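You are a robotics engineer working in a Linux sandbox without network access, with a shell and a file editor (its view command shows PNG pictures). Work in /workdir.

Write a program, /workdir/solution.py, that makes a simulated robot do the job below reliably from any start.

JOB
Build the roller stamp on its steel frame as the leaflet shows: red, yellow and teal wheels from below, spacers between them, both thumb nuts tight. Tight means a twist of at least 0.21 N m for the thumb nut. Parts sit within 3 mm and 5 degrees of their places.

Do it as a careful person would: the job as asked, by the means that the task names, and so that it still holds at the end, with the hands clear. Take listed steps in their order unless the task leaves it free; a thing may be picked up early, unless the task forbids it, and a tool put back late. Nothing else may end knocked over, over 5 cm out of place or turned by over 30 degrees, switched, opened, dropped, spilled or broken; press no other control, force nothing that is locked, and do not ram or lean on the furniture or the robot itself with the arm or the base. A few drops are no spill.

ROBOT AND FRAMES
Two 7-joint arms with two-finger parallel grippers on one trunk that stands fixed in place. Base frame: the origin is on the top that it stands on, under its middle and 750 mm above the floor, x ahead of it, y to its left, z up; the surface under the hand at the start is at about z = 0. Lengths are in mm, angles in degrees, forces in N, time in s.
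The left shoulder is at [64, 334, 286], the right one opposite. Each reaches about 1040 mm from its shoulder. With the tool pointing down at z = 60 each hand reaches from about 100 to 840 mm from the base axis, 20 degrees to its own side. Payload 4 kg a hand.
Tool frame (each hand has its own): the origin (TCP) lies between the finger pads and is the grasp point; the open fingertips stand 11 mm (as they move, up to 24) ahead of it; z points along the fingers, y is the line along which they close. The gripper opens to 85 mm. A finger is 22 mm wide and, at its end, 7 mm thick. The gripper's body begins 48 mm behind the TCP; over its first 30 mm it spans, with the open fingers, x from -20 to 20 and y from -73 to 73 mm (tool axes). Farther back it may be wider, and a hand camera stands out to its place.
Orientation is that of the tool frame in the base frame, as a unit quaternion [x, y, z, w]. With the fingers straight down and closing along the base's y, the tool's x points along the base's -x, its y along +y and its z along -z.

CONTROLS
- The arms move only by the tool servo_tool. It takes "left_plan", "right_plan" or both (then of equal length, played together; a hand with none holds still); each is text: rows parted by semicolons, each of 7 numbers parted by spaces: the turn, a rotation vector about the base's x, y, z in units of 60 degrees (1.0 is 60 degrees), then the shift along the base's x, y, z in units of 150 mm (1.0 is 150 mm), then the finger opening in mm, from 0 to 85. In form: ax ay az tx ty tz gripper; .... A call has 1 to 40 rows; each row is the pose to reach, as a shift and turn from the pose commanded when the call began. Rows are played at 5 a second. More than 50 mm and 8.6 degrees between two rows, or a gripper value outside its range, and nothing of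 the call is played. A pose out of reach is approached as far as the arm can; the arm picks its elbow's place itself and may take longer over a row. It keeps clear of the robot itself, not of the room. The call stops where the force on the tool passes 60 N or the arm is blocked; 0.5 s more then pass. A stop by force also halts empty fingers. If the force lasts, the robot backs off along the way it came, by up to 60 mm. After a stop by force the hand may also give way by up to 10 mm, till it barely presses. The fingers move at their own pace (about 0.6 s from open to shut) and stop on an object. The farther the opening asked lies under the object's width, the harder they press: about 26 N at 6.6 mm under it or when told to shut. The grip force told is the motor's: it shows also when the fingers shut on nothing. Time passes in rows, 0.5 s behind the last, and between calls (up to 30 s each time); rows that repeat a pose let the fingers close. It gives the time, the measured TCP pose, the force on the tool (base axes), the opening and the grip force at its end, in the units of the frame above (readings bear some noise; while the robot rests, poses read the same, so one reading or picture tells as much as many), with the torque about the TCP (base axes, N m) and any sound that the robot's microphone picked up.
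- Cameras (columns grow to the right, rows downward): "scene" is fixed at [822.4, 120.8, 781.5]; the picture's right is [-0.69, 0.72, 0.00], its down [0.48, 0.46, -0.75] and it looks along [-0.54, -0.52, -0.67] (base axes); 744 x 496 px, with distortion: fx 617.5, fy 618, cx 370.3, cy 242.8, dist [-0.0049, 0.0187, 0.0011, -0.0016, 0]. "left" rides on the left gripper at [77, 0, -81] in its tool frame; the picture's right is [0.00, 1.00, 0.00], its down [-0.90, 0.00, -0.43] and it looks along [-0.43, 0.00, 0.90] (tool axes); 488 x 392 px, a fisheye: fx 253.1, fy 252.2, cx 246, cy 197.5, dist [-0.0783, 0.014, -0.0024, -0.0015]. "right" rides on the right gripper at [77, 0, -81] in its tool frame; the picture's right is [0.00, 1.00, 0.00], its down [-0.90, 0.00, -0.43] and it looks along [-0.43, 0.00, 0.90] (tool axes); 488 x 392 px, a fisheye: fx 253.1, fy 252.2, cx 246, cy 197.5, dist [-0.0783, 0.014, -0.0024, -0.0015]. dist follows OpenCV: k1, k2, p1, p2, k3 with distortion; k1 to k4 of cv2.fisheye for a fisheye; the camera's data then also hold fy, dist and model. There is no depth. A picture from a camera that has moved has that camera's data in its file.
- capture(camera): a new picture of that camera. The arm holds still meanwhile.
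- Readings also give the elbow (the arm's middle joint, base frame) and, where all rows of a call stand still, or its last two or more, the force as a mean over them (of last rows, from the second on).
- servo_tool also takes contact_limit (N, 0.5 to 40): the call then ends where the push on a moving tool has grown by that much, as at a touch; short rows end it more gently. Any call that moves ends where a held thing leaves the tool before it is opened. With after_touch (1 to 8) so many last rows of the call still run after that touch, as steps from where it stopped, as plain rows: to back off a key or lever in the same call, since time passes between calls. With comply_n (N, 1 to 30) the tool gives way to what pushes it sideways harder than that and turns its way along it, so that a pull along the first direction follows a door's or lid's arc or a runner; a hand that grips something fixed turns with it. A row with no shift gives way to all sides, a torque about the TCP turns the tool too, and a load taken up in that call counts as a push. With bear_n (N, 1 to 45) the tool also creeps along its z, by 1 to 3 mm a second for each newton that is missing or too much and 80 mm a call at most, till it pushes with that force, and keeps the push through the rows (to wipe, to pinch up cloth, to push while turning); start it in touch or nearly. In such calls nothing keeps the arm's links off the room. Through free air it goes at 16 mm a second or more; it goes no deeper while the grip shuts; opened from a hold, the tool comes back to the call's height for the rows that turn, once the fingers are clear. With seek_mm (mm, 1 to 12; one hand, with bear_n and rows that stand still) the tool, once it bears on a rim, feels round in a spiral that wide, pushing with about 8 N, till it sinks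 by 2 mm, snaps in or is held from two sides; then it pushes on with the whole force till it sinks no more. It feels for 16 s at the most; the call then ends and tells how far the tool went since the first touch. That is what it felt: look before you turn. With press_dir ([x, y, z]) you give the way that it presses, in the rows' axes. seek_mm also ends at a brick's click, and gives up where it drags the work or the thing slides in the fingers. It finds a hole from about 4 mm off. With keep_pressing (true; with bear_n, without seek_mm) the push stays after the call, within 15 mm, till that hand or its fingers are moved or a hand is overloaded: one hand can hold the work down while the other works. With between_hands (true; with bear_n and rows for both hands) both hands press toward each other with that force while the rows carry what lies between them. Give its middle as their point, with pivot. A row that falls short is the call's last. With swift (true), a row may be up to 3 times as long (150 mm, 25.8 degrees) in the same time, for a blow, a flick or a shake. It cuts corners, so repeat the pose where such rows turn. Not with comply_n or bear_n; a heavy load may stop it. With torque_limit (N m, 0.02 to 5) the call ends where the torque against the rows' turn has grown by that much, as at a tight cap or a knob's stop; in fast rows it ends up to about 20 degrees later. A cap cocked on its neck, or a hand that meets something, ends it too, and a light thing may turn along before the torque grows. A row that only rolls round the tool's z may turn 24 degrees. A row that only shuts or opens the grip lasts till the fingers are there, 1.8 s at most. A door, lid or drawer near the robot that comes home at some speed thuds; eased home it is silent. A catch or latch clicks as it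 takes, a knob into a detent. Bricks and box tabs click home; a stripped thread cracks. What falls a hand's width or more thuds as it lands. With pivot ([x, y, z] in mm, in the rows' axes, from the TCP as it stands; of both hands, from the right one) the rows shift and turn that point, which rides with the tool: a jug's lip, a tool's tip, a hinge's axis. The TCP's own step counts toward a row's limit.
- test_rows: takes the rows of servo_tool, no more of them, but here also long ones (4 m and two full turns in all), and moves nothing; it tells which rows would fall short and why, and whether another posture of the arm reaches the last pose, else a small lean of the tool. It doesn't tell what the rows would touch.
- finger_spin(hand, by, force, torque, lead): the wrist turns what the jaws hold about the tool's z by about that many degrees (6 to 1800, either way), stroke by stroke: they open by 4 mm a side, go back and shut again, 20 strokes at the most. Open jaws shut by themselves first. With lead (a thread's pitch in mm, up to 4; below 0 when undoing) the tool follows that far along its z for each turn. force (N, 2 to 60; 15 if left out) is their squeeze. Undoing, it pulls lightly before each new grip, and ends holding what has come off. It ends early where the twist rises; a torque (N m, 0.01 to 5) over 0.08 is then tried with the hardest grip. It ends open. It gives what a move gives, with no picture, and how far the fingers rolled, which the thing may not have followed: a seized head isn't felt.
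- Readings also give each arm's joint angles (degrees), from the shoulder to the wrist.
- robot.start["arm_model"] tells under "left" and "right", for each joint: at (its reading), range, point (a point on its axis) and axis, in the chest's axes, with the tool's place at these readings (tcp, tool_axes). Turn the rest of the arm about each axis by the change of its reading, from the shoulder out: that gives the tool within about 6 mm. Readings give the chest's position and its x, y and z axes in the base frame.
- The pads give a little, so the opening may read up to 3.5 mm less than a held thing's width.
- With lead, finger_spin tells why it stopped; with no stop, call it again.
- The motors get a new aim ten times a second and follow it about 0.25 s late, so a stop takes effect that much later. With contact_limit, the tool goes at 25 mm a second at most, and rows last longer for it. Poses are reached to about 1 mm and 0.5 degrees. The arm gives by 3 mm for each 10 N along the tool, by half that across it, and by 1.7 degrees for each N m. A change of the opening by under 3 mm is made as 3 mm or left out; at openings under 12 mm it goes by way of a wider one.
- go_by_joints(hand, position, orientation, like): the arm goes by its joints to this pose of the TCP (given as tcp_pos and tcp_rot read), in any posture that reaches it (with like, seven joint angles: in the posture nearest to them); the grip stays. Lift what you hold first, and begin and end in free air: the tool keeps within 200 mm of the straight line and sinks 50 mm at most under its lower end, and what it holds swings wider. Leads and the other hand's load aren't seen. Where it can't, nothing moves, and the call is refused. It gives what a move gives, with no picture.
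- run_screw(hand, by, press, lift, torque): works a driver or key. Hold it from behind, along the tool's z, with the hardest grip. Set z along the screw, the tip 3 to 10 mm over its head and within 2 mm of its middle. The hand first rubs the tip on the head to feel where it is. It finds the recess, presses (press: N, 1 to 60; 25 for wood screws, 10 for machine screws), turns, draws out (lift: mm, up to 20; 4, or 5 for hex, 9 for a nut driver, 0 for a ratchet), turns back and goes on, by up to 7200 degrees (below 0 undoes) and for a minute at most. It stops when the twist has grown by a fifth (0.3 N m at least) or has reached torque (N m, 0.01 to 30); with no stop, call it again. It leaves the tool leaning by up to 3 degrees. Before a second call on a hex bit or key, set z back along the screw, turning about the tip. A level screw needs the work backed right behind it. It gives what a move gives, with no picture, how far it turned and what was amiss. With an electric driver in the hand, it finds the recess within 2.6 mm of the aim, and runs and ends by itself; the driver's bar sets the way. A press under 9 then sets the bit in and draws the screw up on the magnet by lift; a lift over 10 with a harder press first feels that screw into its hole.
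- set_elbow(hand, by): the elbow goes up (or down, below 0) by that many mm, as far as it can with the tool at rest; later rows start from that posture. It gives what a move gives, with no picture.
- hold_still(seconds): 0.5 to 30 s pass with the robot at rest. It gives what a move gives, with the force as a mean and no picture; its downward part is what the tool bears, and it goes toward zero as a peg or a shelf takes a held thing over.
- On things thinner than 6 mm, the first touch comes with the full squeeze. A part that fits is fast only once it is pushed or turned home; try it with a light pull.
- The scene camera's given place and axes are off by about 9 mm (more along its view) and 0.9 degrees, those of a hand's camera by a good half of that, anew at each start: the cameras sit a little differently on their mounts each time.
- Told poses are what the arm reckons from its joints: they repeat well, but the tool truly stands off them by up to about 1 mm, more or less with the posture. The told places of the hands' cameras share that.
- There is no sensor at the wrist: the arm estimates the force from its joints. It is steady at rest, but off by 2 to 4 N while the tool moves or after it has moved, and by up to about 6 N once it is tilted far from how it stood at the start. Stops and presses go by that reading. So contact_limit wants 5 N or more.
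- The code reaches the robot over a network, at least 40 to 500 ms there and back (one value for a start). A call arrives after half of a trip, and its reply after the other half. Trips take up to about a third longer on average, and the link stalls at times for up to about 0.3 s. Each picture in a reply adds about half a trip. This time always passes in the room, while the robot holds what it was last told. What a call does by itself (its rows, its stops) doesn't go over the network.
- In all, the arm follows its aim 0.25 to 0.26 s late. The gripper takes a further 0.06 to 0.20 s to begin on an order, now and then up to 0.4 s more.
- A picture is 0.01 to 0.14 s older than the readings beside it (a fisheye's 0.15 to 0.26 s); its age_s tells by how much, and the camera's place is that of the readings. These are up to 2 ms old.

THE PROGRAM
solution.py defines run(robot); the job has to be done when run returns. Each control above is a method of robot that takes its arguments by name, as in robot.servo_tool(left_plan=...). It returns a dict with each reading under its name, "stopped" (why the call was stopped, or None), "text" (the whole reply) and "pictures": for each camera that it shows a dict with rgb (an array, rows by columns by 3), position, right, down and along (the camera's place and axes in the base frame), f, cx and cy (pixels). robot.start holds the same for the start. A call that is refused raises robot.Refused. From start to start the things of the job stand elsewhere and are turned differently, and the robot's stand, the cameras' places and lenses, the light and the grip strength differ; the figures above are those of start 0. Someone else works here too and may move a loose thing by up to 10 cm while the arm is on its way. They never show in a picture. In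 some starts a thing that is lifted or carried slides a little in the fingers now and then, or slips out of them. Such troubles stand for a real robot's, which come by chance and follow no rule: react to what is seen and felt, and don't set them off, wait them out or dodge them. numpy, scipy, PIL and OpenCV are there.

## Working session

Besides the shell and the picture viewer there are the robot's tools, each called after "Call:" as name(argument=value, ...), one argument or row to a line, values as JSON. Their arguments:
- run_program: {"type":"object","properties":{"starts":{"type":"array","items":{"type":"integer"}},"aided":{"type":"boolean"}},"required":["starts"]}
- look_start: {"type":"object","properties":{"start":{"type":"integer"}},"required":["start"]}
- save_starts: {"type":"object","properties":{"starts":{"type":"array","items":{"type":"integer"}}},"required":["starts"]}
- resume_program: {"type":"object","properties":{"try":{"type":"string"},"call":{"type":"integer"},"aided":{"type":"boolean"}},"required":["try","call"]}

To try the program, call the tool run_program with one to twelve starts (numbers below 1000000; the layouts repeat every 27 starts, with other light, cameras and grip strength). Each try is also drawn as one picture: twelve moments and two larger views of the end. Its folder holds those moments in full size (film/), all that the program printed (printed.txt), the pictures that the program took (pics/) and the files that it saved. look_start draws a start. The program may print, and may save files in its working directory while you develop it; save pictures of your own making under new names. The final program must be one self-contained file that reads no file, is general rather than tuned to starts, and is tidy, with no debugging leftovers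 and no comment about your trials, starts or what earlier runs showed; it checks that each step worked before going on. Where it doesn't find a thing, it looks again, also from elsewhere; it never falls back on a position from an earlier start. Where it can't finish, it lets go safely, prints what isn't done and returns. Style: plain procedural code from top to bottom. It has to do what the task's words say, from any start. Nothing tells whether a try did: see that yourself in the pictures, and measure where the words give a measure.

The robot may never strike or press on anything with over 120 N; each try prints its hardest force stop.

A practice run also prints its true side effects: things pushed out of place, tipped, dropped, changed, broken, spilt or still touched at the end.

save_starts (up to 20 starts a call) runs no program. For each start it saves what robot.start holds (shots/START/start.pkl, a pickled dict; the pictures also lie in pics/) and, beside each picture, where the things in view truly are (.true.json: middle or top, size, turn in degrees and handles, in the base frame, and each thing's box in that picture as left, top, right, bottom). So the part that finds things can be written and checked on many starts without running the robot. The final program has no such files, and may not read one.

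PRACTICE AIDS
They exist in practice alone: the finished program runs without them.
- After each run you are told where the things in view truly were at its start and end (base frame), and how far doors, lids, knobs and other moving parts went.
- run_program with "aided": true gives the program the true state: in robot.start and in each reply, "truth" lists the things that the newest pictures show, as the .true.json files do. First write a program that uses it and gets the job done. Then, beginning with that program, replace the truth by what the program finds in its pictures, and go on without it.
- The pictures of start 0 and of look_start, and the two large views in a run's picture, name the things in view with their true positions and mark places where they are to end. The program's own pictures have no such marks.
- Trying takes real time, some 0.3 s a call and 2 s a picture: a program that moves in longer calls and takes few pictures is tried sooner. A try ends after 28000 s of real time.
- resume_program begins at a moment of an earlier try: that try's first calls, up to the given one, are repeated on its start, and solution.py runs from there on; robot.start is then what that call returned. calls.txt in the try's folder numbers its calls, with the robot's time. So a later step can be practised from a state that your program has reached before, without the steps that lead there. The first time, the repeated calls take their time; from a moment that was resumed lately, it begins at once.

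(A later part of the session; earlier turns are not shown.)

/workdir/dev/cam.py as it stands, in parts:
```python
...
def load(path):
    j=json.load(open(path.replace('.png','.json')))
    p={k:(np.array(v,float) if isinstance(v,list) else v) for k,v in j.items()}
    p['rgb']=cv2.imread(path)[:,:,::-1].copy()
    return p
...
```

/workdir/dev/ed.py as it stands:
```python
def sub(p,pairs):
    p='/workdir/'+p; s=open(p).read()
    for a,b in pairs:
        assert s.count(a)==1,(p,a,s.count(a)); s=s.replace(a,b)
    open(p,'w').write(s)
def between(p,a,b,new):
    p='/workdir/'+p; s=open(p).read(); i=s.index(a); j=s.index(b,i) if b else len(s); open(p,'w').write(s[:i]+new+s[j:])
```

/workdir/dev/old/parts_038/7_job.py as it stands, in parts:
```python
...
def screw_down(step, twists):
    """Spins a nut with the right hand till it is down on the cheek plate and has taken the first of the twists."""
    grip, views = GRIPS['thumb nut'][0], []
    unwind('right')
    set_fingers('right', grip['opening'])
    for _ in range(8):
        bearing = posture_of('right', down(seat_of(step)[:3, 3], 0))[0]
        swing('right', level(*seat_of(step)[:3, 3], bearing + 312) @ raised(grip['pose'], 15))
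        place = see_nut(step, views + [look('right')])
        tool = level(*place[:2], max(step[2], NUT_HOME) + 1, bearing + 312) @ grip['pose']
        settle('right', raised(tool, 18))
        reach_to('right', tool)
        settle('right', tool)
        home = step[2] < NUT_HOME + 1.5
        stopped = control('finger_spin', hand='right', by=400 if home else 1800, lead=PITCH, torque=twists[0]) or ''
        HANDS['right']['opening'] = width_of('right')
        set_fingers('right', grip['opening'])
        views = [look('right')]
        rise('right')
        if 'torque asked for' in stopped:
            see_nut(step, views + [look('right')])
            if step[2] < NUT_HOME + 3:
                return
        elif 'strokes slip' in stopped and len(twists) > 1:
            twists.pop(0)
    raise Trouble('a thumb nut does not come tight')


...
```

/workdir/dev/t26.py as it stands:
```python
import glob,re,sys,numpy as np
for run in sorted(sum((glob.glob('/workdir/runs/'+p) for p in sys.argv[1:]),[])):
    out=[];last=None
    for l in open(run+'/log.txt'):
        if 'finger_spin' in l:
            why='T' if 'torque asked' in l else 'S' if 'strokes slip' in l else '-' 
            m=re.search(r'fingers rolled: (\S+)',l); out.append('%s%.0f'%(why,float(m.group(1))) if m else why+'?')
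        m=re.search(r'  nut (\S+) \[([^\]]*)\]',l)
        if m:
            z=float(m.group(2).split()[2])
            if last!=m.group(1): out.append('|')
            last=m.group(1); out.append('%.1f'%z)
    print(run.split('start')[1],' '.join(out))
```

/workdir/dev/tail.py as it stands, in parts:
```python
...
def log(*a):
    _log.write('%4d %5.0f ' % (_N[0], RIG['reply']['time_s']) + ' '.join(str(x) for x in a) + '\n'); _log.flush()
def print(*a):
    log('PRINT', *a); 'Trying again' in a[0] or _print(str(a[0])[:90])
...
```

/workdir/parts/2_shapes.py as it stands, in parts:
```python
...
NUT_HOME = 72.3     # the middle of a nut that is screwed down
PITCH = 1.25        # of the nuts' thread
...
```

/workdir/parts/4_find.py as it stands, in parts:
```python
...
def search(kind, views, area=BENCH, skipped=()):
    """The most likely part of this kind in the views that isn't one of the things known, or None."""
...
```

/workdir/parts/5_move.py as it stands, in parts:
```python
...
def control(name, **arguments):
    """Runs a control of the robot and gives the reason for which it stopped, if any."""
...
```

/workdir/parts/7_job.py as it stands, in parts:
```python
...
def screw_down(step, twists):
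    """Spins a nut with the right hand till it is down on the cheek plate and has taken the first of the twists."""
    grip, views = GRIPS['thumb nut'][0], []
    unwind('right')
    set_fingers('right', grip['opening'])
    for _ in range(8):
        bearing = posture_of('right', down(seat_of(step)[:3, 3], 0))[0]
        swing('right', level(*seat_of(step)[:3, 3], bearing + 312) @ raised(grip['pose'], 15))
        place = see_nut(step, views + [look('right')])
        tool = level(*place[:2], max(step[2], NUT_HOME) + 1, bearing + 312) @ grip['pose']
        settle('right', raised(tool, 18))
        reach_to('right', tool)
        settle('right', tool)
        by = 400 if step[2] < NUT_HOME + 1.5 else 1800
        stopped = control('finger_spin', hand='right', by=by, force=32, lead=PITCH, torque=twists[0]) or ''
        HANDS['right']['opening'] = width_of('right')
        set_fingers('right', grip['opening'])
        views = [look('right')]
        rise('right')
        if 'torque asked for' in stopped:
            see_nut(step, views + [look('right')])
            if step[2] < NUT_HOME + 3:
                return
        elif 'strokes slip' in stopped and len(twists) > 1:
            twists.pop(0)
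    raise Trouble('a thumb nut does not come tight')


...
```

Call:
run_program(
  starts=[159,154,157,1094,1106,158],
)

```text
start 159: the program ran to its end; ended at 1424 s after 579 calls; force stops 0; side effects: none; picture: runs/058_start159/film.png
truly, at the start (base frame, mm): roller frame middle [220.0, -377.0, 39.0], turned 72.0 degrees; red pattern wheel middle [267.0, -579.0, 14.0], turned -37.0 degrees; yellow pattern wheel middle [148.0, -639.0, 14.0], turned 38.0 degrees; teal pattern wheel middle [230.0, -672.0, 14.0], turned -12.0 degrees; spacer middle [304.0, -722.0, 13.0], turned -112.0 degrees; spacer middle [325.0, -652.0, 13.0], turned 162.0 degrees; ink roller middle [353.0, -602.0, 35.0], turned -112.0 degrees; roller handle middle [232.0, -107.0, 35.0], turned -87.0 degrees; cheek plate middle [176.0, -112.0, 20.0], turned 91.0 degrees; thumb nut middle [331.0, -161.0, 15.0], turned 57.0 degrees; thumb nut middle [326.0, -50.0, 15.0], turned -12.0 degrees; leaflet middle [-96.0, -637.0, 133.0], turned 81.0 degrees; handle board middle [256.0, -110.0, 9.0], turned 91.0 degrees; blue pattern wheel middle [186.0, -546.0, 14.0], turned -12.0 degrees; wheel board middle [248.0, -626.0, 4.0], turned 68.0 degrees
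truly, at the end (base frame, mm): roller frame middle [319.0, -351.0, 39.0], turned 87.0 degrees; red pattern wheel middle [316.0, -406.0, 11.0], turned -111.0 degrees; yellow pattern wheel middle [316.0, -405.0, 32.0], turned 125.0 degrees; teal pattern wheel middle [316.0, -405.0, 53.0], turned 134.0 degrees; ink roller middle [318.0, -365.0, 32.0], turned -14.0 degrees; roller handle middle [323.0, -270.0, 32.0], turned 87.0 degrees; cheek plate middle [319.0, -351.0, 62.0], turned 87.0 degrees; thumb nut middle [322.0, -293.0, 73.0], turned 93.0 degrees; thumb nut middle [316.0, -405.0, 72.0], turned -25.0 degrees; wheel board middle [248.0, -626.0, 4.0], turned 68.0 degrees; blue pattern wheel middle [186.0, -546.0, 14.0], turned -12.0 degrees; leaflet middle [-96.0, -637.0, 133.0], turned 81.0 degrees; napkin middle [159.0, 188.0, 20.0], its own corners [[187.0, 268.0, 0.0], [286.0, 162.0, 0.0], [122.0, 57.0, 0.0], [19.0, 144.0, 0.0]], 36% lying open
The roller stamp is built and both thumb nuts are tight.

start 154: the program ran to its end; ended at 1256 s after 614 calls; force stops 0; side effects: none; picture: runs/058_start154/film.png
truly, at the start (base frame, mm): roller frame middle [220.0, -349.0, 39.0], turned 96.0 degrees; red pattern wheel middle [242.0, -577.0, 14.0], turned -9.0 degrees; yellow pattern wheel middle [112.0, -654.0, 14.0], turned 45.0 degrees; teal pattern wheel middle [197.0, -677.0, 14.0], turned -5.0 degrees; spacer middle [263.0, -718.0, 13.0], turned 25.0 degrees; spacer middle [294.0, -656.0, 13.0], turned -105.0 degrees; ink roller middle [311.0, -590.0, 35.0], turned -105.0 degrees; roller handle middle [218.0, -66.0, 35.0], turned 80.0 degrees; cheek plate middle [145.0, -89.0, 20.0], turned 80.0 degrees; thumb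 nut middle [303.0, -158.0, 15.0], turned -100.0 degrees; thumb nut middle [317.0, -80.0, 15.0], turned -100.0 degrees; leaflet middle [-106.0, -665.0, 133.0], turned 94.0 degrees; wheel board middle [210.0, -628.0, 4.0], turned 75.0 degrees; blue pattern wheel middle [138.0, -558.0, 14.0], turned -5.0 degrees; handle board middle [223.0, -103.0, 9.0], turned 80.0 degrees
truly, at the end (base frame, mm): roller frame middle [322.0, -348.0, 39.0], turned 88.0 degrees; red pattern wheel middle [320.0, -402.0, 11.0], turned 95.0 degrees; yellow pattern wheel middle [319.0, -402.0, 32.0], turned 29.0 degrees; teal pattern wheel middle [319.0, -402.0, 53.0], turned 68.0 degrees; ink roller middle [321.0, -361.0, 32.0], turned 66.0 degrees; roller handle middle [324.0, -267.0, 32.0], turned 89.0 degrees; cheek plate middle [322.0, -348.0, 62.0], turned 89.0 degrees; thumb nut middle [324.0, -290.0, 73.0], turned -151.0 degrees; thumb nut middle [320.0, -402.0, 72.0], turned 158.0 degrees; ink dauber middle [367.0, 430.0, 26.0], turned -90.0 degrees; square printing block middle [300.0, 425.0, 23.0], turned -86.0 degrees; wheel board middle [210.0, -628.0, 4.0], turned 75.0 degrees; violet fabric ink bottle middle [230.0, 428.0, 31.0], turned 80.0 degrees; blue pattern wheel middle [138.0, -558.0, 14.0], turned -5.0 degrees; round printing block middle [160.0, 430.0, 23.0], turned -90.0 degrees; green fabric ink bottle middle [92.0, 425.0, 31.0], turned 80.0 degrees
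The roller stamp is built and both thumb nuts are tight.

start 157: the program ran to its end; ended at 1907 s after 752 calls; force stops 0; side effects: none; picture: runs/058_start157/film.png
truly, at the start (base frame, mm): roller frame middle [197.0, -348.0, 39.0], turned 83.0 degrees; red pattern wheel middle [185.0, -543.0, 14.0], turned 63.0 degrees; yellow pattern wheel middle [98.0, -629.0, 14.0], turned 58.0 degrees; teal pattern wheel middle [176.0, -646.0, 14.0], turned -95.0 degrees; spacer middle [274.0, -653.0, 13.0], turned -92.0 degrees; spacer middle [276.0, -592.0, 13.0], turned -92.0 degrees; ink roller middle [278.0, -524.0, 35.0], turned -92.0 degrees; roller handle middle [185.0, -185.0, 35.0], turned 94.0 degrees; cheek plate middle [128.0, -142.0, 20.0], turned 88.0 degrees; thumb nut middle [274.0, -194.0, 15.0], turned -73.0 degrees; thumb nut middle [297.0, -108.0, 15.0], turned -92.0 degrees; leaflet middle [-136.0, -670.0, 133.0], turned 82.0 degrees; wheel board middle [188.0, -582.0, 4.0], turned 88.0 degrees; blue pattern wheel middle [102.0, -530.0, 14.0], turned 8.0 degrees; handle board middle [208.0, -145.0, 9.0], turned 88.0 degrees
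truly, at the end (base frame, mm): roller frame middle [316.0, -331.0, 39.0], turned 74.0 degrees; red pattern wheel middle [301.0, -382.0, 11.0], turned 107.0 degrees; yellow pattern wheel middle [301.0, -382.0, 32.0], turned 147.0 degrees; teal pattern wheel middle [301.0, -382.0, 53.0], turned -21.0 degrees; ink roller middle [312.0, -343.0, 32.0], turned -167.0 degrees; roller handle middle [338.0, -253.0, 32.0], turned 75.0 degrees; cheek plate middle [317.0, -331.0, 62.0], turned 74.0 degrees; thumb nut middle [333.0, -275.0, 73.0], turned -152.0 degrees; thumb nut middle [301.0, -382.0, 72.0], turned -5.0 degrees; wheel board middle [188.0, -583.0, 4.0], turned 88.0 degrees; blue pattern wheel middle [102.0, -530.0, 14.0], turned 8.0 degrees; napkin middle [159.0, 188.0, 20.0], its own corners [[187.0, 268.0, 0.0], [286.0, 162.0, 0.0], [122.0, 57.0, 0.0], [19.0, 144.0, 0.0]], 36% lying open; leaflet middle [-136.0, -670.0, 133.0], turned 82.0 degrees
The roller stamp is built and both thumb nuts are tight.

start 1094: the program ran to its end; ended at 1142 s after 512 calls; force stops 0; side effects: none; picture: runs/058_start1094/film.png
truly, at the start (base frame, mm): roller frame middle [229.0, -320.0, 39.0], turned -33.0 degrees; red pattern wheel middle [229.0, -539.0, 14.0], turned -24.0 degrees; yellow pattern wheel middle [126.0, -623.0, 14.0], turned 51.0 degrees; teal pattern wheel middle [213.0, -637.0, 14.0], turned 1.0 degrees; spacer middle [297.0, -669.0, 13.0], turned -99.0 degrees; spacer middle [307.0, -608.0, 13.0], turned -99.0 degrees; ink roller middle [318.0, -541.0, 35.0], turned -99.0 degrees; roller handle middle [210.0, -159.0, 35.0], turned 57.0 degrees; cheek plate middle [119.0, -78.0, 20.0], turned 91.0 degrees; thumb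 nut middle [288.0, -115.0, 15.0], turned -89.0 degrees; thumb nut middle [287.0, -35.0, 15.0], turned -89.0 degrees; wheel board middle [221.0, -588.0, 4.0], turned 81.0 degrees; blue pattern wheel middle [142.0, -524.0, 14.0], turned 1.0 degrees; leaflet middle [-121.0, -673.0, 133.0], turned 80.0 degrees
truly, at the end (base frame, mm): roller frame middle [323.0, -343.0, 39.0], turned 86.0 degrees; red pattern wheel middle [320.0, -397.0, 11.0], turned 3.0 degrees; yellow pattern wheel middle [319.0, -397.0, 32.0], turned 1.0 degrees; teal pattern wheel middle [319.0, -397.0, 53.0], turned -79.0 degrees; roller handle middle [328.0, -263.0, 32.0], turned 86.0 degrees; cheek plate middle [323.0, -343.0, 62.0], turned 86.0 degrees; thumb nut middle [327.0, -285.0, 73.0], turned -89.0 degrees; thumb nut middle [319.0, -397.0, 72.0], turned -76.0 degrees; ink dauber middle [367.0, 430.0, 26.0], turned -90.0 degrees; square printing block middle [300.0, 425.0, 23.0], turned -86.0 degrees; violet fabric ink bottle middle [230.0, 428.0, 31.0], turned 80.0 degrees; wheel board middle [221.0, -588.0, 4.0], turned 81.0 degrees; round printing block middle [160.0, 430.0, 23.0], turned -90.0 degrees; blue pattern wheel middle [142.0, -524.0, 14.0], turned 1.0 degrees; green fabric ink bottle middle [92.0, 425.0, 31.0], turned 80.0 degrees; napkin middle [159.0, 188.0, 20.0], its own corners [[187.0, 268.0, 0.0], [286.0, 162.0, 0.0], [122.0, 57.0, 0.0], [19.0, 144.0, 0.0]], 36% lying open
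The roller stamp is built and both thumb nuts are tight.

start 1106: the program ran to its end; ended at 1188 s after 541 calls; force stops 0; side effects: none; picture: runs/058_start1106/film.png
truly, at the start (base frame, mm): roller frame middle [163.0, -354.0, 39.0], turned 91.0 degrees; red pattern wheel middle [253.0, -554.0, 14.0], turned 154.0 degrees; yellow pattern wheel middle [160.0, -648.0, 14.0], turned 67.0 degrees; teal pattern wheel middle [247.0, -637.0, 14.0], turned 17.0 degrees; spacer middle [337.0, -645.0, 13.0], turned -83.0 degrees; spacer middle [330.0, -584.0, 13.0], turned -83.0 degrees; ink roller middle [322.0, -516.0, 35.0], turned -83.0 degrees; roller handle middle [245.0, -104.0, 35.0], turned 98.0 degrees; cheek plate middle [161.0, -115.0, 20.0], turned 98.0 degrees; thumb nut middle [339.0, -121.0, 15.0], turned 15.0 degrees; thumb nut middle [333.0, -39.0, 15.0], turned 2.0 degrees; wheel board middle [242.0, -588.0, 4.0], turned 97.0 degrees; blue pattern wheel middle [149.0, -548.0, 14.0], turned 17.0 degrees; handle board middle [240.0, -104.0, 9.0], turned 98.0 degrees
truly, at the end (base frame, mm): roller frame middle [319.0, -347.0, 39.0], turned 86.0 degrees; red pattern wheel middle [315.0, -401.0, 11.0], turned -179.0 degrees; yellow pattern wheel middle [315.0, -400.0, 32.0], turned 138.0 degrees; teal pattern wheel middle [315.0, -401.0, 53.0], turned 13.0 degrees; ink roller middle [318.0, -360.0, 32.0], turned 176.0 degrees; roller handle middle [324.0, -265.0, 32.0], turned 87.0 degrees; cheek plate middle [319.0, -346.0, 62.0], turned 86.0 degrees; thumb nut middle [323.0, -289.0, 73.0], turned 42.0 degrees; thumb nut middle [315.0, -400.0, 72.0], turned -157.0 degrees; ink dauber middle [367.0, 430.0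, 26.0], turned -90.0 degrees; square printing block middle [300.0, 425.0, 23.0], turned -86.0 degrees; violet fabric ink bottle middle [230.0, 428.0, 31.0], turned 80.0 degrees; wheel board middle [242.0, -588.0, 4.0], turned 97.0 degrees; blue pattern wheel middle [149.0, -548.0, 14.0], turned 17.0 degrees; round printing block middle [160.0, 430.0, 23.0], turned -90.0 degrees; green fabric ink bottle middle [92.0, 425.0, 31.0], turned 80.0 degrees
The roller stamp is built and both thumb nuts are tight.

start 158: the program ran to its end; ended at 1180 s after 547 calls; force stops 0; side effects: none; picture: runs/058_start158/film.png
truly, at the start (base frame, mm): roller frame middle [243.0, -344.0, 39.0], turned 74.0 degrees; red pattern wheel middle [209.0, -584.0, 14.0], turned -6.0 degrees; yellow pattern wheel middle [138.0, -697.0, 14.0], turned 69.0 degrees; teal pattern wheel middle [225.0, -683.0, 14.0], turned 19.0 degrees; spacer middle [309.0, -666.0, 13.0], turned 80.0 degrees; spacer middle [305.0, -626.0, 13.0], turned -81.0 degrees; ink roller middle [294.0, -558.0, 35.0], turned -81.0 degrees; roller handle middle [244.0, -174.0, 35.0], turned 74.0 degrees; cheek plate middle [168.0, -81.0, 20.0], turned 75.0 degrees; thumb nut middle [319.0, -164.0, 15.0], turned -105.0 degrees; thumb nut middle [340.0, -87.0, 15.0], turned -105.0 degrees; blue pattern wheel middle [122.0, -599.0, 14.0], turned 19.0 degrees; wheel board middle [217.0, -634.0, 4.0], turned 99.0 degrees; leaflet middle [-142.0, -654.0, 133.0], turned 84.0 degrees; handle board middle [245.0, -102.0, 9.0], turned 75.0 degrees
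truly, at the end (base frame, mm): roller frame middle [330.0, -356.0, 39.0], turned 91.0 degrees; red pattern wheel middle [331.0, -410.0, 11.0], turned 73.0 degrees; yellow pattern wheel middle [331.0, -409.0, 32.0], turned -6.0 degrees; teal pattern wheel middle [331.0, -409.0, 53.0], turned -71.0 degrees; ink roller middle [331.0, -369.0, 32.0], turned -21.0 degrees; roller handle middle [328.0, -274.0, 32.0], turned 92.0 degrees; cheek plate middle [330.0, -356.0, 62.0], turned 90.0 degrees; thumb nut middle [330.0, -298.0, 73.0], turned 5.0 degrees; thumb nut middle [331.0, -410.0, 72.0], turned 135.0 degrees; wheel board middle [217.0, -634.0, 4.0], turned 99.0 degrees; blue pattern wheel middle [122.0, -599.0, 14.0], turned 19.0 degrees; napkin middle [159.0, 188.0, 20.0], its own corners [[187.0, 268.0, 0.0], [286.0, 162.0, 0.0], [122.0, 57.0, 0.0], [19.0, 144.0, 0.0]], 36% lying open; leaflet middle [-142.0, -654.0, 133.0], turned 84.0 degrees
The roller stamp is built and both thumb nuts are tight.
```

```bash
cd /workdir; dev/ev $(cd runs; ls -d 058_start*); python3 dev/t26.py '058*' | tail -30; grep -n "force=" parts/7_job.py
```

```text
1094 | 23:SURVEY []; 42:put frameL; 44:slid frameL 6.0/1.1/5°; real 1522 cpu 81
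1106 | 23:SURVEY []; 40:put frameR; 144:NOTICED; 144:replan spacerR(rollerR); 333:slid plateR 0.2/2.1/3°; real 1482 cpu 90
154 | 23:SURVEY [](frameL); 65:SURVEY []; 83:put frameL; 85:slid frameL 5.4/3.3/7°(rollerR); 298:put rollerR; real 1613 cpu 106
157 | 23:SURVEY []; 40:put frameL; 42:slid frameL 5.4/1.4/6°; 88:NOTICED; 88:replan spacerR(rollerR)(nutR); 429:nutL cost11.1; 446:put nutL; 454:nutR cost6.4; 460:!the thumb nut unseen(nutR); 488:slid nutL -1.1/-0.0/0°; real 2335 cpu 180
158 | 23:SURVEY []; 42:put frameL; real 1482 cpu 88
159 | 23:SURVEY []; 43:put frameL; 45:slid frameL 15.4/7.7/20°(spacerR); 319:slid plateR 0.6/4.0/4°; real 1961 cpu 89
1094 | 80.2 -1030 77.0 -1030 73.5 T149 72.3 | 80.4 -1030 76.6 -1030 72.8 T219 72.8 | 73.1 T31 73.4 | 72.6 -400 72.9 T32 72.7
1106 | 80.1 -1030 77.4 -1030 74.5 T161 72.9 | 80.2 -1030 77.0 -1030 72.8 T204 72.8 | 73.1 T31 73.1 | 72.6 T320 72.7
154 | 80.2 -1030 76.9 -1030 73.3 T161 72.7 | 80.2 -1030 76.4 -1030 73.0 T219 72.9 | 73.1 -400 73.7 T1 73.6 | 72.4 T31 72.3
157 | 80.2 -1030 77.6 -1030 73.9 T161 73.7 | 80.1 -1030 76.2 -1030 72.5 T374 77.4 73.4 -400 73.1 -400 72.9 -400 72.8 -400 73.0 T356 73.1 | 73.8 T1 73.8 | 72.2 -226 72.5 -400 72.7 -400 73.0 -400 72.9 T362 72.9
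158 | 80.2 -1030 78.4 -1030 74.4 T186 74.1 | 80.7 -1030 77.4 -1030 73.4 T238 73.2 | 73.9 T11 73.7 | 73.3 T1 73.3
159 | 80.0 -1030 76.9 -1030 72.8 T136 72.6 | 80.0 -1030 76.2 -1030 72.5 T206 72.3 | 72.6 T129 72.7 | 72.4 -400 72.3 -400 72.2 -400 72.2 -400 72.2 T111 72.3
355:        stopped = control('finger_spin', hand='right', by=by, force=32, lead=PITCH, torque=twists[0]) or ''
```

```bash
cd /workdir; for r in 058_start157 058_start159; do grep "finger_spin\|PRINT\| nut -\| nut 5" runs/$r/log.txt | sed -e "s/  */ /g; s/\. finger_spin right //; s/'force': 32, 'lead': 1.25, //; s/Q \[[^]]*\]//; s/the twist at the wrist rose to//; s/post.*//" | cut -c1-190 | tail -42 | grep -v "^ *[0-9]* [0-9]* nut" ; done
```

```text
 420 615 PRINT Trying again: a part slipped out of the fingers
 460 741 PRINT Trying again: the thumb nut is not to be seen where it was
 525 840 {'by': 1800, 'torque': 0.36} [336.4, -282.9, 96.3] F [0.8, 2.4, 0.5] w 42.0  fingers rolled: 1030.0 | strokes: 6
 540 930 {'by': 1800, 'torque': 0.36} [336.3, -283.8, 93.7] F [1.8, 2.2, 0.1] w 42.0  fingers rolled: 1030.0 | strokes: 6
 552 1016 {'by': 1800, 'torque': 0.36} [336.6, -283.6, 92.8] F [1.7, 1.9, 0.7] w 42.0   the torque asked for fingers rolled: 161.0 | strokes: 3
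 564 1048 {'by': 1800, 'torque': 0.36} [314.0, -393.4, 96.4] F [2.0, 3.3, 0.1] w 45.2  fingers rolled: 1030.0 | strokes: 6
 579 1139 {'by': 1800, 'torque': 0.36} [313.7, -393.4, 91.7] F [-0.9, 1.2, -1.3] w 44.7  fingers rolled: 1030.0 | strokes: 6
 593 1228 {'by': 400, 'torque': 0.36} [313.7, -395.6, 90.4] F [-0.1, 3.5, 0.4] w 44.7   the torque asked for fingers rolled: 374.0 | strokes: 4
 607 1280 {'by': 400, 'torque': 0.36} [300.4, -389.1, 93.2] F [1.6, 2.8, -1.6] w 43.5  fingers rolled: 400.0 | strokes: 6
 619 1340 {'by': 400, 'torque': 0.36} [299.8, -387.8, 92.9] F [0.5, 2.7, -1.7] w 44.7  fingers rolled: 400.0 | strokes: 6
 633 1402 {'by': 400, 'torque': 0.36} [299.3, -388.4, 93.2] F [0.6, 4.2, -0.7] w 44.7  fingers rolled: 400.0 | strokes: 6
 645 1462 {'by': 400, 'torque': 0.36} [299.3, -388.2, 93.2] F [-0.1, 1.2, -0.2] w 44.1  fingers rolled: 400.0 | strokes: 6
 659 1524 {'by': 400, 'torque': 0.36} [300.3, -388.1, 93.9] F [-0.6, 2.4, -0.3] w 44.4   the torque asked for fingers rolled: 356.0 | strokes: 5
 675 1584 {'by': 400, 'torque': 0.36} [330.8, -279.9, 93.4] F [0.6, 1.9, 0.2] w 42.3   the torque asked for fingers rolled: 1.0 | strokes: 2
 690 1611 {'by': 400, 'torque': 0.36} [296.4, -413.3, 89.0] F [0.0, 0.7, -0.4] w 0.0  the grip shut on nothing fingers rolled: 226.0 | strokes: 3
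 702 1659 {'by': 400, 'torque': 0.36} [304.3, -384.7, 93.2] F [0.9, 1.9, -0.9] w 44.1  fingers rolled: 400.0 | strokes: 6
 714 1719 {'by': 400, 'torque': 0.36} [301.5, -383.2, 93.5] F [0.5, 1.4, -0.3] w 44.1  fingers rolled: 400.0 | strokes: 6
 728 1781 {'by': 400, 'torque': 0.36} [301.7, -383.0, 93.6] F [0.7, 1.3, -0.3] w 44.7  fingers rolled: 400.0 | strokes: 6
 739 1840 {'by': 400, 'torque': 0.36} [301.4, -382.3, 93.5] F [1.3, 2.7, -0.5] w 44.4   the torque asked for fingers rolled: 362.0 | strokes: 5
 748 1897 PRINT The roller stamp is built and both thumb nuts are tight.
 167 291 PRINT Trying again: a part slipped out of the fingers
 417 679 {'by': 1800, 'torque': 0.36} [325.9, -294.2, 96.1] F [4.8, 0.6, 0.7] w 44.4  fingers rolled: 1030.0 | strokes: 6
 432 770 {'by': 1800, 'torque': 0.36} [326.3, -294.4, 90.6] F [3.6, 0.3, 1.0] w 44.8  fingers rolled: 1030.0 | strokes: 6
 447 862 {'by': 400, 'torque': 0.36} [325.8, -294.2, 90.7] F [3.2, -1.7, -0.6] w 42.0   the torque asked for fingers rolled: 136.0 | strokes: 3
 460 896 {'by': 1800, 'torque': 0.36} [323.3, -406.4, 95.8] F [3.8, 0.6, 1.7] w 42.0  fingers rolled: 1030.0 | strokes: 6
 471 983 {'by': 1800, 'torque': 0.36} [323.7, -406.5, 91.3] F [3.0, -1.0, -0.5] w 42.0  fingers rolled: 1030.0 | strokes: 6
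 486 1074 {'by': 400, 'torque': 0.36} [322.5, -407.0, 90.0] F [5.6, -1.2, 1.7] w 42.4   the torque asked for fingers rolled: 206.0 | strokes: 3
 502 1117 {'by': 400, 'torque': 0.36} [324.0, -292.9, 91.5] F [3.6, 0.2, -0.3] w 45.6   the torque asked for fingers rolled: 129.0 | strokes: 3
 514 1149 {'by': 400, 'torque': 0.36} [319.3, -406.2, 92.3] F [1.7, -0.7, -0.6] w 44.8  fingers rolled: 400.0 | strokes: 3
 528 1200 {'by': 400, 'torque': 0.36} [317.3, -405.8, 93.2] F [4.6, -2.0, -0.3] w 45.2  fingers rolled: 400.0 | strokes: 7
 542 1269 {'by': 400, 'torque': 0.36} [316.5, -405.8, 92.2] F [3.9, -0.2, 2.0] w 44.8  fingers rolled: 400.0 | strokes: 6
 556 1337 {'by': 400, 'torque': 0.36} [317.0, -405.2, 92.1] F [3.4, 1.0, 0.2] w 45.6  fingers rolled: 400.0 | strokes: 3
 570 1388 {'by': 400, 'torque': 0.36} [317.2, -405.0, 92.5] F [4.2, 0.1, 1.9] w 45.6   the torque asked for fingers rolled: 111.0 | strokes: 3
 579 1424 PRINT The roller stamp is built and both thumb nuts are tight.
```

```bash
cd /workdir; python3 - <<'E'
import pickle,glob,re,numpy as np
rows=[]
for d in sorted(glob.glob('runs/04[345]_*')+glob.glob('runs/05[468]_*')):
    F=[];FL=[]
    for f in sorted(glob.glob(d+'/state_*.pkl'))[::2]:
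        s=pickle.load(open(f,'rb'))
        h=s['HANDS']['right']['held']
        if h is not None and 'nut' in h['kind']: F.append(s['reply']['right_finger_force'])
    L=[l for l in open(d+'/log.txt') if 'finger_spin' in l]
    miss=sum("'by': 400" in l and 'torque asked' not in l for l in L)
    long=sum('torque asked' in l and float(re.search(r'rolled: (\S+)',l).group(1))>250 for l in L)
    tw=min([float(re.search(r"'torque': ([\d.]+)",l).group(1)) for l in L] or [0])
    if F: rows.append((round(float(np.median(F)),1),d[5:].replace('_start','/'),miss,long,tw))
for r in sorted(rows): print('%s %s m%d l%d %s'%(r[0],r[1],r[2],r[3],'' if r[4]==.36 else r[4]),end=' | ')
E
```

```text
19.6 058/159 m4 l0  | 19.8 056/159 m1 l2  | 20.8 054/1094 m0 l2  | 20.8 056/154 m2 l2  | 20.9 044/137 m0 l0  | 20.9 058/154 m1 l0  | 21.1 058/1094 m1 l0  | 22.3 056/157 m0 l2  | 22.5 043/121 m1 l1  | 22.5 043/122 m1 l3  | 22.5 058/1106 m0 l1  | 22.6 044/121 m0 l1  | 22.6 044/140 m0 l1  | 22.8 044/122 m0 l0  | 22.9 054/1106 m2 l0  | 23.0 045/151 m0 l0  | 23.3 044/134 m0 l0  | 24.1 043/131 m0 l0 0.31 | 24.5 043/126 m1 l0 0.31 | 24.8 044/132 m0 l0  | 25.1 043/123 m0 l0  | 25.1 045/145 m0 l0  | 25.6 043/129 m0 l0  | 25.9 056/156 m0 l0  | 26.0 054/1153 m0 l0  | 26.1 054/1117 m0 l0  | 26.5 054/1081 m0 l0  | 26.9 045/143 m0 l0  | 27.0 056/155 m0 l0  | 27.4 056/161 m0 l0  | 27.8 054/1047 m0 l0  | 27.9 045/149 m0 l0  | 28.1 045/146 m0 l0  | 28.4 056/164 m0 l0  | 29.1 043/127 m0 l0  | 29.7 043/128 m0 l0  | 29.7 054/1143 m0 l0  | 30.2 044/136 m0 l0  | 30.8 054/1118 m0 l0  | 30.9 054/1033 m0 l0  | 31.2 056/153 m0 l0  | 31.5 044/141 m0 l0  | 32.6 045/148 m0 l0  | 32.9 045/144 m0 l0  | 34.7 044/139 m0 l0  | 35.5 043/120 m0 l0  | 35.6 043/124 m0 l0  | 35.8 056/163 m0 l0  | 36.0 054/152 m0 l0  | 36.2 054/1085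 m0 l0  | 36.3 044/135 m0 l0  | 36.6 056/162 m0 l0  | 39.8 044/133 m0 l1  | 39.8 056/160 m0 l0  | 40.0 044/138 m0 l0  | 40.0 045/138 m0 l0  | 41.7 045/147 m0 l0  | 41.8 045/150 m0 l0  | 41.9 043/125 m0 l0  | 42.8 054/1078 m0 l0  | 43.6 045/142 m0 l0  | 43.9 058/158 m0 l0  | 44.0 043/130 m0 l0  | 44.0 056/158 m0 l0  | 
```

```bash
cd /workdir; cat > /tmp/e2.py <<'E'
exec(open('/workdir/dev/ed.py').read())
sub('parts/7_job.py',[
('''        by = 400 if step[2] < NUT_HOME + 1.5 else 1800
        stopped = control('finger_spin', hand='right', by=by, force=32, lead=PITCH, torque=twists[0]) or \'\'
''','''        home = step[2] < NUT_HOME + 1.5
        stopped = control('finger_spin', hand='right', by=400 if home else 1800, force=17, lead=PITCH,
                          torque=twists[0]) or \'\'
'''),
('''        elif 'strokes slip' in stopped and len(twists) > 1:''','''        elif (home or 'strokes slip' in stopped) and len(twists) > 1:'''),
])
E
python3 /tmp/e2.py; dev/mk; sed -n '/^def screw_down/,/^def tighten/p' parts/7_job.py; grep -h "finger_spin" runs/0[012]*/log.txt | grep -o "'force': [0-9]*" | sort | uniq -c
```

```text
def screw_down(step, twists):
    """Spins a nut with the right hand till it is down on the cheek plate and has taken the first of the twists."""
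    grip, views = GRIPS['thumb nut'][0], []
    unwind('right')
    set_fingers('right', grip['opening'])
    for _ in range(8):
        bearing = posture_of('right', down(seat_of(step)[:3, 3], 0))[0]
        swing('right', level(*seat_of(step)[:3, 3], bearing + 312) @ raised(grip['pose'], 15))
        place = see_nut(step, views + [look('right')])
        tool = level(*place[:2], max(step[2], NUT_HOME) + 1, bearing + 312) @ grip['pose']
        settle('right', raised(tool, 18))
        reach_to('right', tool)
        settle('right', tool)
        home = step[2] < NUT_HOME + 1.5
        stopped = control('finger_spin', hand='right', by=400 if home else 1800, force=17, lead=PITCH,
                          torque=twists[0]) or ''
        HANDS['right']['opening'] = width_of('right')
        set_fingers('right', grip['opening'])
        views = [look('right')]
        rise('right')
        if 'torque asked for' in stopped:
            see_nut(step, views + [look('right')])
            if step[2] < NUT_HOME + 3:
                return
        elif (home or 'strokes slip' in stopped) and len(twists) > 1:
            twists.pop(0)
    raise Trouble('a thumb nut does not come tight')


def tighten_nuts(twists):
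```

Call:
run_program(
  starts=[159,154,157,1094,1106,160],
)

```text
start 159: the program ran to its end; ended at 1424 s after 632 calls; force stops 0; side effects: none; picture: runs/059_start159/film.png
truly, at the start (base frame, mm): roller frame middle [220.0, -377.0, 39.0], turned 72.0 degrees; red pattern wheel middle [267.0, -579.0, 14.0], turned -37.0 degrees; yellow pattern wheel middle [148.0, -639.0, 14.0], turned 38.0 degrees; teal pattern wheel middle [230.0, -672.0, 14.0], turned -12.0 degrees; spacer middle [304.0, -722.0, 13.0], turned -112.0 degrees; spacer middle [325.0, -652.0, 13.0], turned 162.0 degrees; ink roller middle [353.0, -602.0, 35.0], turned -112.0 degrees; roller handle middle [232.0, -107.0, 35.0], turned -87.0 degrees; cheek plate middle [176.0, -112.0, 20.0], turned 91.0 degrees; thumb nut middle [331.0, -161.0, 15.0], turned 57.0 degrees; thumb nut middle [326.0, -50.0, 15.0], turned -12.0 degrees; leaflet middle [-96.0, -637.0, 133.0], turned 81.0 degrees; handle board middle [256.0, -110.0, 9.0], turned 91.0 degrees; blue pattern wheel middle [186.0, -546.0, 14.0], turned -12.0 degrees; wheel board middle [248.0, -626.0, 4.0], turned 68.0 degrees
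truly, at the end (base frame, mm): roller frame middle [317.0, -348.0, 39.0], turned 84.0 degrees; red pattern wheel middle [312.0, -402.0, 11.0], turned 50.0 degrees; yellow pattern wheel middle [311.0, -402.0, 32.0], turned 106.0 degrees; teal pattern wheel middle [311.0, -402.0, 53.0], turned 24.0 degrees; ink roller middle [316.0, -362.0, 32.0], turned 61.0 degrees; roller handle middle [325.0, -268.0, 32.0], turned 85.0 degrees; cheek plate middle [317.0, -348.0, 62.0], turned 84.0 degrees; thumb nut middle [323.0, -291.0, 73.0], turned -84.0 degrees; thumb nut middle [312.0, -402.0, 72.0], turned -113.0 degrees; wheel board middle [248.0, -626.0, 4.0], turned 68.0 degrees; blue pattern wheel middle [186.0, -546.0, 14.0], turned -12.0 degrees; leaflet middle [-96.0, -637.0, 133.0], turned 81.0 degrees; napkin middle [159.0, 188.0, 20.0], its own corners [[187.0, 268.0, 0.0], [286.0, 162.0, 0.0], [122.0, 57.0, 0.0], [19.0, 144.0, 0.0]], 36% lying open
The roller stamp is built and both thumb nuts are tight.

start 154: the program ran to its end; ended at 1056 s after 501 calls; force stops 0; side effects: none; picture: runs/059_start154/film.png
truly, at the start (base frame, mm): roller frame middle [220.0, -349.0, 39.0], turned 96.0 degrees; red pattern wheel middle [242.0, -577.0, 14.0], turned -9.0 degrees; yellow pattern wheel middle [112.0, -654.0, 14.0], turned 45.0 degrees; teal pattern wheel middle [197.0, -677.0, 14.0], turned -5.0 degrees; spacer middle [263.0, -718.0, 13.0], turned 25.0 degrees; spacer middle [294.0, -656.0, 13.0], turned -105.0 degrees; ink roller middle [311.0, -590.0, 35.0], turned -105.0 degrees; roller handle middle [218.0, -66.0, 35.0], turned 80.0 degrees; cheek plate middle [145.0, -89.0, 20.0], turned 80.0 degrees; thumb nut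 middle [303.0, -158.0, 15.0], turned -100.0 degrees; thumb nut middle [317.0, -80.0, 15.0], turned -100.0 degrees; leaflet middle [-106.0, -665.0, 133.0], turned 94.0 degrees; wheel board middle [210.0, -628.0, 4.0], turned 75.0 degrees; blue pattern wheel middle [138.0, -558.0, 14.0], turned -5.0 degrees; handle board middle [223.0, -103.0, 9.0], turned 80.0 degrees
truly, at the end (base frame, mm): roller frame middle [320.0, -348.0, 39.0], turned 88.0 degrees; red pattern wheel middle [318.0, -401.0, 11.0], turned -100.0 degrees; yellow pattern wheel middle [318.0, -401.0, 32.0], turned 119.0 degrees; teal pattern wheel middle [318.0, -401.0, 53.0], turned 56.0 degrees; ink roller middle [320.0, -361.0, 32.0], turned 28.0 degrees; roller handle middle [322.0, -267.0, 32.0], turned 89.0 degrees; cheek plate middle [320.0, -348.0, 62.0], turned 88.0 degrees; thumb nut middle [322.0, -290.0, 73.0], turned -93.0 degrees; thumb nut middle [318.0, -402.0, 72.0], turned -151.0 degrees; ink dauber middle [367.0, 430.0, 26.0], turned -90.0 degrees; square printing block middle [300.0, 425.0, 23.0], turned -86.0 degrees; wheel board middle [210.0, -628.0, 4.0], turned 75.0 degrees; violet fabric ink bottle middle [230.0, 428.0, 31.0], turned 80.0 degrees; blue pattern wheel middle [138.0, -558.0, 14.0], turned -5.0 degrees; round printing block middle [160.0, 430.0, 23.0], turned -90.0 degrees; green fabric ink bottle middle [92.0, 425.0, 31.0], turned 80.0 degrees
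The roller stamp is built and both thumb nuts are tight.

start 157: the program ran to its end; ended at 1125 s after 537 calls; force stops 0; side effects: none; picture: runs/059_start157/film.png
truly, at the start (base frame, mm): roller frame middle [197.0, -348.0, 39.0], turned 83.0 degrees; red pattern wheel middle [185.0, -543.0, 14.0], turned 63.0 degrees; yellow pattern wheel middle [98.0, -629.0, 14.0], turned 58.0 degrees; teal pattern wheel middle [176.0, -646.0, 14.0], turned -95.0 degrees; spacer middle [274.0, -653.0, 13.0], turned -92.0 degrees; spacer middle [276.0, -592.0, 13.0], turned -92.0 degrees; ink roller middle [278.0, -524.0, 35.0], turned -92.0 degrees; roller handle middle [185.0, -185.0, 35.0], turned 94.0 degrees; cheek plate middle [128.0, -142.0, 20.0], turned 88.0 degrees; thumb nut middle [274.0, -194.0, 15.0], turned -73.0 degrees; thumb nut middle [297.0, -108.0, 15.0], turned -92.0 degrees; leaflet middle [-136.0, -670.0, 133.0], turned 82.0 degrees; wheel board middle [188.0, -582.0, 4.0], turned 88.0 degrees; blue pattern wheel middle [102.0, -530.0, 14.0], turned 8.0 degrees; handle board middle [208.0, -145.0, 9.0], turned 88.0 degrees
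truly, at the end (base frame, mm): roller frame middle [325.0, -346.0, 39.0], turned 80.0 degrees; red pattern wheel middle [315.0, -399.0, 11.0], turned 129.0 degrees; yellow pattern wheel middle [315.0, -398.0, 32.0], turned -25.0 degrees; teal pattern wheel middle [316.0, -399.0, 53.0], turned -149.0 degrees; ink roller middle [323.0, -359.0, 32.0], turned 149.0 degrees; roller handle middle [338.0, -266.0, 32.0], turned 81.0 degrees; cheek plate middle [324.0, -346.0, 62.0], turned 80.0 degrees; thumb nut middle [335.0, -288.0, 73.0], turned 132.0 degrees; thumb nut middle [315.0, -399.0, 72.0], turned 165.0 degrees; wheel board middle [188.0, -582.0, 4.0], turned 88.0 degrees; blue pattern wheel middle [102.0, -530.0, 14.0], turned 8.0 degrees; napkin middle [159.0, 188.0, 20.0], its own corners [[187.0, 268.0, 0.0], [286.0, 162.0, 0.0], [122.0, 57.0, 0.0], [19.0, 144.0, 0.0]], 36% lying open; leaflet middle [-136.0, -670.0, 133.0], turned 82.0 degrees
The roller stamp is built and both thumb nuts are tight.

start 1094: the program ran to its end; ended at 1174 s after 503 calls; force stops 0; side effects: none; picture: runs/059_start1094/film.png
truly, at the start (base frame, mm): roller frame middle [229.0, -320.0, 39.0], turned -33.0 degrees; red pattern wheel middle [229.0, -539.0, 14.0], turned -24.0 degrees; yellow pattern wheel middle [126.0, -623.0, 14.0], turned 51.0 degrees; teal pattern wheel middle [213.0, -637.0, 14.0], turned 1.0 degrees; spacer middle [297.0, -669.0, 13.0], turned -99.0 degrees; spacer middle [307.0, -608.0, 13.0], turned -99.0 degrees; ink roller middle [318.0, -541.0, 35.0], turned -99.0 degrees; roller handle middle [210.0, -159.0, 35.0], turned 57.0 degrees; cheek plate middle [119.0, -78.0, 20.0], turned 91.0 degrees; thumb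 nut middle [288.0, -115.0, 15.0], turned -89.0 degrees; thumb nut middle [287.0, -35.0, 15.0], turned -89.0 degrees; wheel board middle [221.0, -588.0, 4.0], turned 81.0 degrees; blue pattern wheel middle [142.0, -524.0, 14.0], turned 1.0 degrees; leaflet middle [-121.0, -673.0, 133.0], turned 80.0 degrees
truly, at the end (base frame, mm): roller frame middle [321.0, -342.0, 39.0], turned 84.0 degrees; red pattern wheel middle [316.0, -395.0, 11.0], turned 1.0 degrees; yellow pattern wheel middle [316.0, -395.0, 32.0], turned 14.0 degrees; teal pattern wheel middle [316.0, -395.0, 53.0], turned -81.0 degrees; roller handle middle [328.0, -261.0, 32.0], turned 85.0 degrees; cheek plate middle [322.0, -342.0, 62.0], turned 85.0 degrees; thumb nut middle [327.0, -284.0, 73.0], turned -109.0 degrees; thumb nut middle [316.0, -395.0, 72.0], turned -96.0 degrees; ink dauber middle [367.0, 430.0, 26.0], turned -90.0 degrees; square printing block middle [300.0, 425.0, 23.0], turned -86.0 degrees; violet fabric ink bottle middle [230.0, 428.0, 31.0], turned 80.0 degrees; wheel board middle [221.0, -588.0, 4.0], turned 81.0 degrees; round printing block middle [160.0, 430.0, 23.0], turned -90.0 degrees; blue pattern wheel middle [142.0, -524.0, 14.0], turned 1.0 degrees; green fabric ink bottle middle [92.0, 425.0, 31.0], turned 80.0 degrees; napkin middle [159.0, 188.0, 20.0], its own corners [[187.0, 268.0, 0.0], [286.0, 162.0, 0.0], [122.0, 57.0, 0.0], [19.0, 144.0, 0.0]], 36% lying open
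The roller stamp is built and both thumb nuts are tight.

start 1106: the program ran to its end; ended at 1134 s after 523 calls; force stops 0; side effects: none; picture: runs/059_start1106/film.png
truly, at the start (base frame, mm): roller frame middle [163.0, -354.0, 39.0], turned 91.0 degrees; red pattern wheel middle [253.0, -554.0, 14.0], turned 154.0 degrees; yellow pattern wheel middle [160.0, -648.0, 14.0], turned 67.0 degrees; teal pattern wheel middle [247.0, -637.0, 14.0], turned 17.0 degrees; spacer middle [337.0, -645.0, 13.0], turned -83.0 degrees; spacer middle [330.0, -584.0, 13.0], turned -83.0 degrees; ink roller middle [322.0, -516.0, 35.0], turned -83.0 degrees; roller handle middle [245.0, -104.0, 35.0], turned 98.0 degrees; cheek plate middle [161.0, -115.0, 20.0], turned 98.0 degrees; thumb nut middle [339.0, -121.0, 15.0], turned 15.0 degrees; thumb nut middle [333.0, -39.0, 15.0], turned 2.0 degrees; wheel board middle [242.0, -588.0, 4.0], turned 97.0 degrees; blue pattern wheel middle [149.0, -548.0, 14.0], turned 17.0 degrees; handle board middle [240.0, -104.0, 9.0], turned 98.0 degrees
truly, at the end (base frame, mm): roller frame middle [321.0, -347.0, 39.0], turned 87.0 degrees; red pattern wheel middle [318.0, -401.0, 11.0], turned -178.0 degrees; yellow pattern wheel middle [319.0, -402.0, 32.0], turned 139.0 degrees; teal pattern wheel middle [318.0, -401.0, 53.0], turned 59.0 degrees; ink roller middle [320.0, -361.0, 32.0], turned 50.0 degrees; roller handle middle [324.0, -266.0, 32.0], turned 88.0 degrees; cheek plate middle [321.0, -347.0, 62.0], turned 88.0 degrees; thumb nut middle [324.0, -289.0, 73.0], turned -46.0 degrees; thumb nut middle [318.0, -401.0, 72.0], turned 13.0 degrees; ink dauber middle [367.0, 430.0, 26.0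], turned -90.0 degrees; square printing block middle [300.0, 425.0, 23.0], turned -86.0 degrees; violet fabric ink bottle middle [230.0, 428.0, 31.0], turned 80.0 degrees; wheel board middle [242.0, -588.0, 4.0], turned 97.0 degrees; blue pattern wheel middle [149.0, -548.0, 14.0], turned 17.0 degrees; round printing block middle [160.0, 430.0, 23.0], turned -90.0 degrees; green fabric ink bottle middle [92.0, 425.0, 31.0], turned 80.0 degrees
The roller stamp is built and both thumb nuts are tight.

start 160: the program ran to its end; ended at 1056 s after 513 calls; force stops 0; side effects: none; picture: runs/059_start160/film.png
truly, at the start (base frame, mm): roller frame middle [181.0, -320.0, 39.0], turned 57.0 degrees; red pattern wheel middle [216.0, -555.0, 14.0], turned 2.0 degrees; yellow pattern wheel middle [161.0, -677.0, 14.0], turned 77.0 degrees; teal pattern wheel middle [245.0, -651.0, 14.0], turned 27.0 degrees; spacer middle [334.0, -642.0, 13.0], turned -73.0 degrees; spacer middle [313.0, -604.0, 13.0], turned 64.0 degrees; ink roller middle [296.0, -518.0, 35.0], turned -73.0 degrees; roller handle middle [295.0, -217.0, 35.0], turned -71.0 degrees; cheek plate middle [180.0, -114.0, 20.0], turned 96.0 degrees; thumb nut middle [351.0, -137.0, 15.0], turned -84.0 degrees; thumb nut middle [343.0, -57.0, 15.0], turned -84.0 degrees; blue pattern wheel middle [132.0, -581.0, 14.0], turned 27.0 degrees; wheel board middle [230.0, -603.0, 4.0], turned 107.0 degrees; leaflet middle [-124.0, -637.0, 133.0], turned 103.0 degrees; handle board middle [260.0, -106.0, 9.0], turned 96.0 degrees
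truly, at the end (base frame, mm): roller frame middle [325.0, -340.0, 39.0], turned 90.0 degrees; red pattern wheel middle [325.0, -394.0, 11.0], turned -72.0 degrees; yellow pattern wheel middle [325.0, -394.0, 32.0], turned 137.0 degrees; teal pattern wheel middle [325.0, -394.0, 53.0], turned 72.0 degrees; ink roller middle [325.0, -354.0, 32.0], turned 31.0 degrees; roller handle middle [324.0, -260.0, 32.0], turned 91.0 degrees; cheek plate middle [324.0, -341.0, 62.0], turned 90.0 degrees; thumb nut middle [325.0, -282.0, 73.0], turned 147.0 degrees; thumb nut middle [325.0, -394.0, 72.0], turned -88.0 degrees; ink dauber middle [367.0, 430.0, 26.0], turned -90.0 degrees; square printing block middle [300.0, 425.0, 23.0], turned -86.0 degrees; violet fabric ink bottle middle [230.0, 428.0, 31.0], turned 80.0 degrees; wheel board middle [230.0, -603.0, 4.0], turned 107.0 degrees; blue pattern wheel middle [132.0, -581.0, 14.0], turned 27.0 degrees; round printing block middle [160.0, 430.0, 23.0], turned -90.0 degrees; green fabric ink bottle middle [92.0, 425.0, 31.0], turned 80.0 degrees
The roller stamp is built and both thumb nuts are tight.
```

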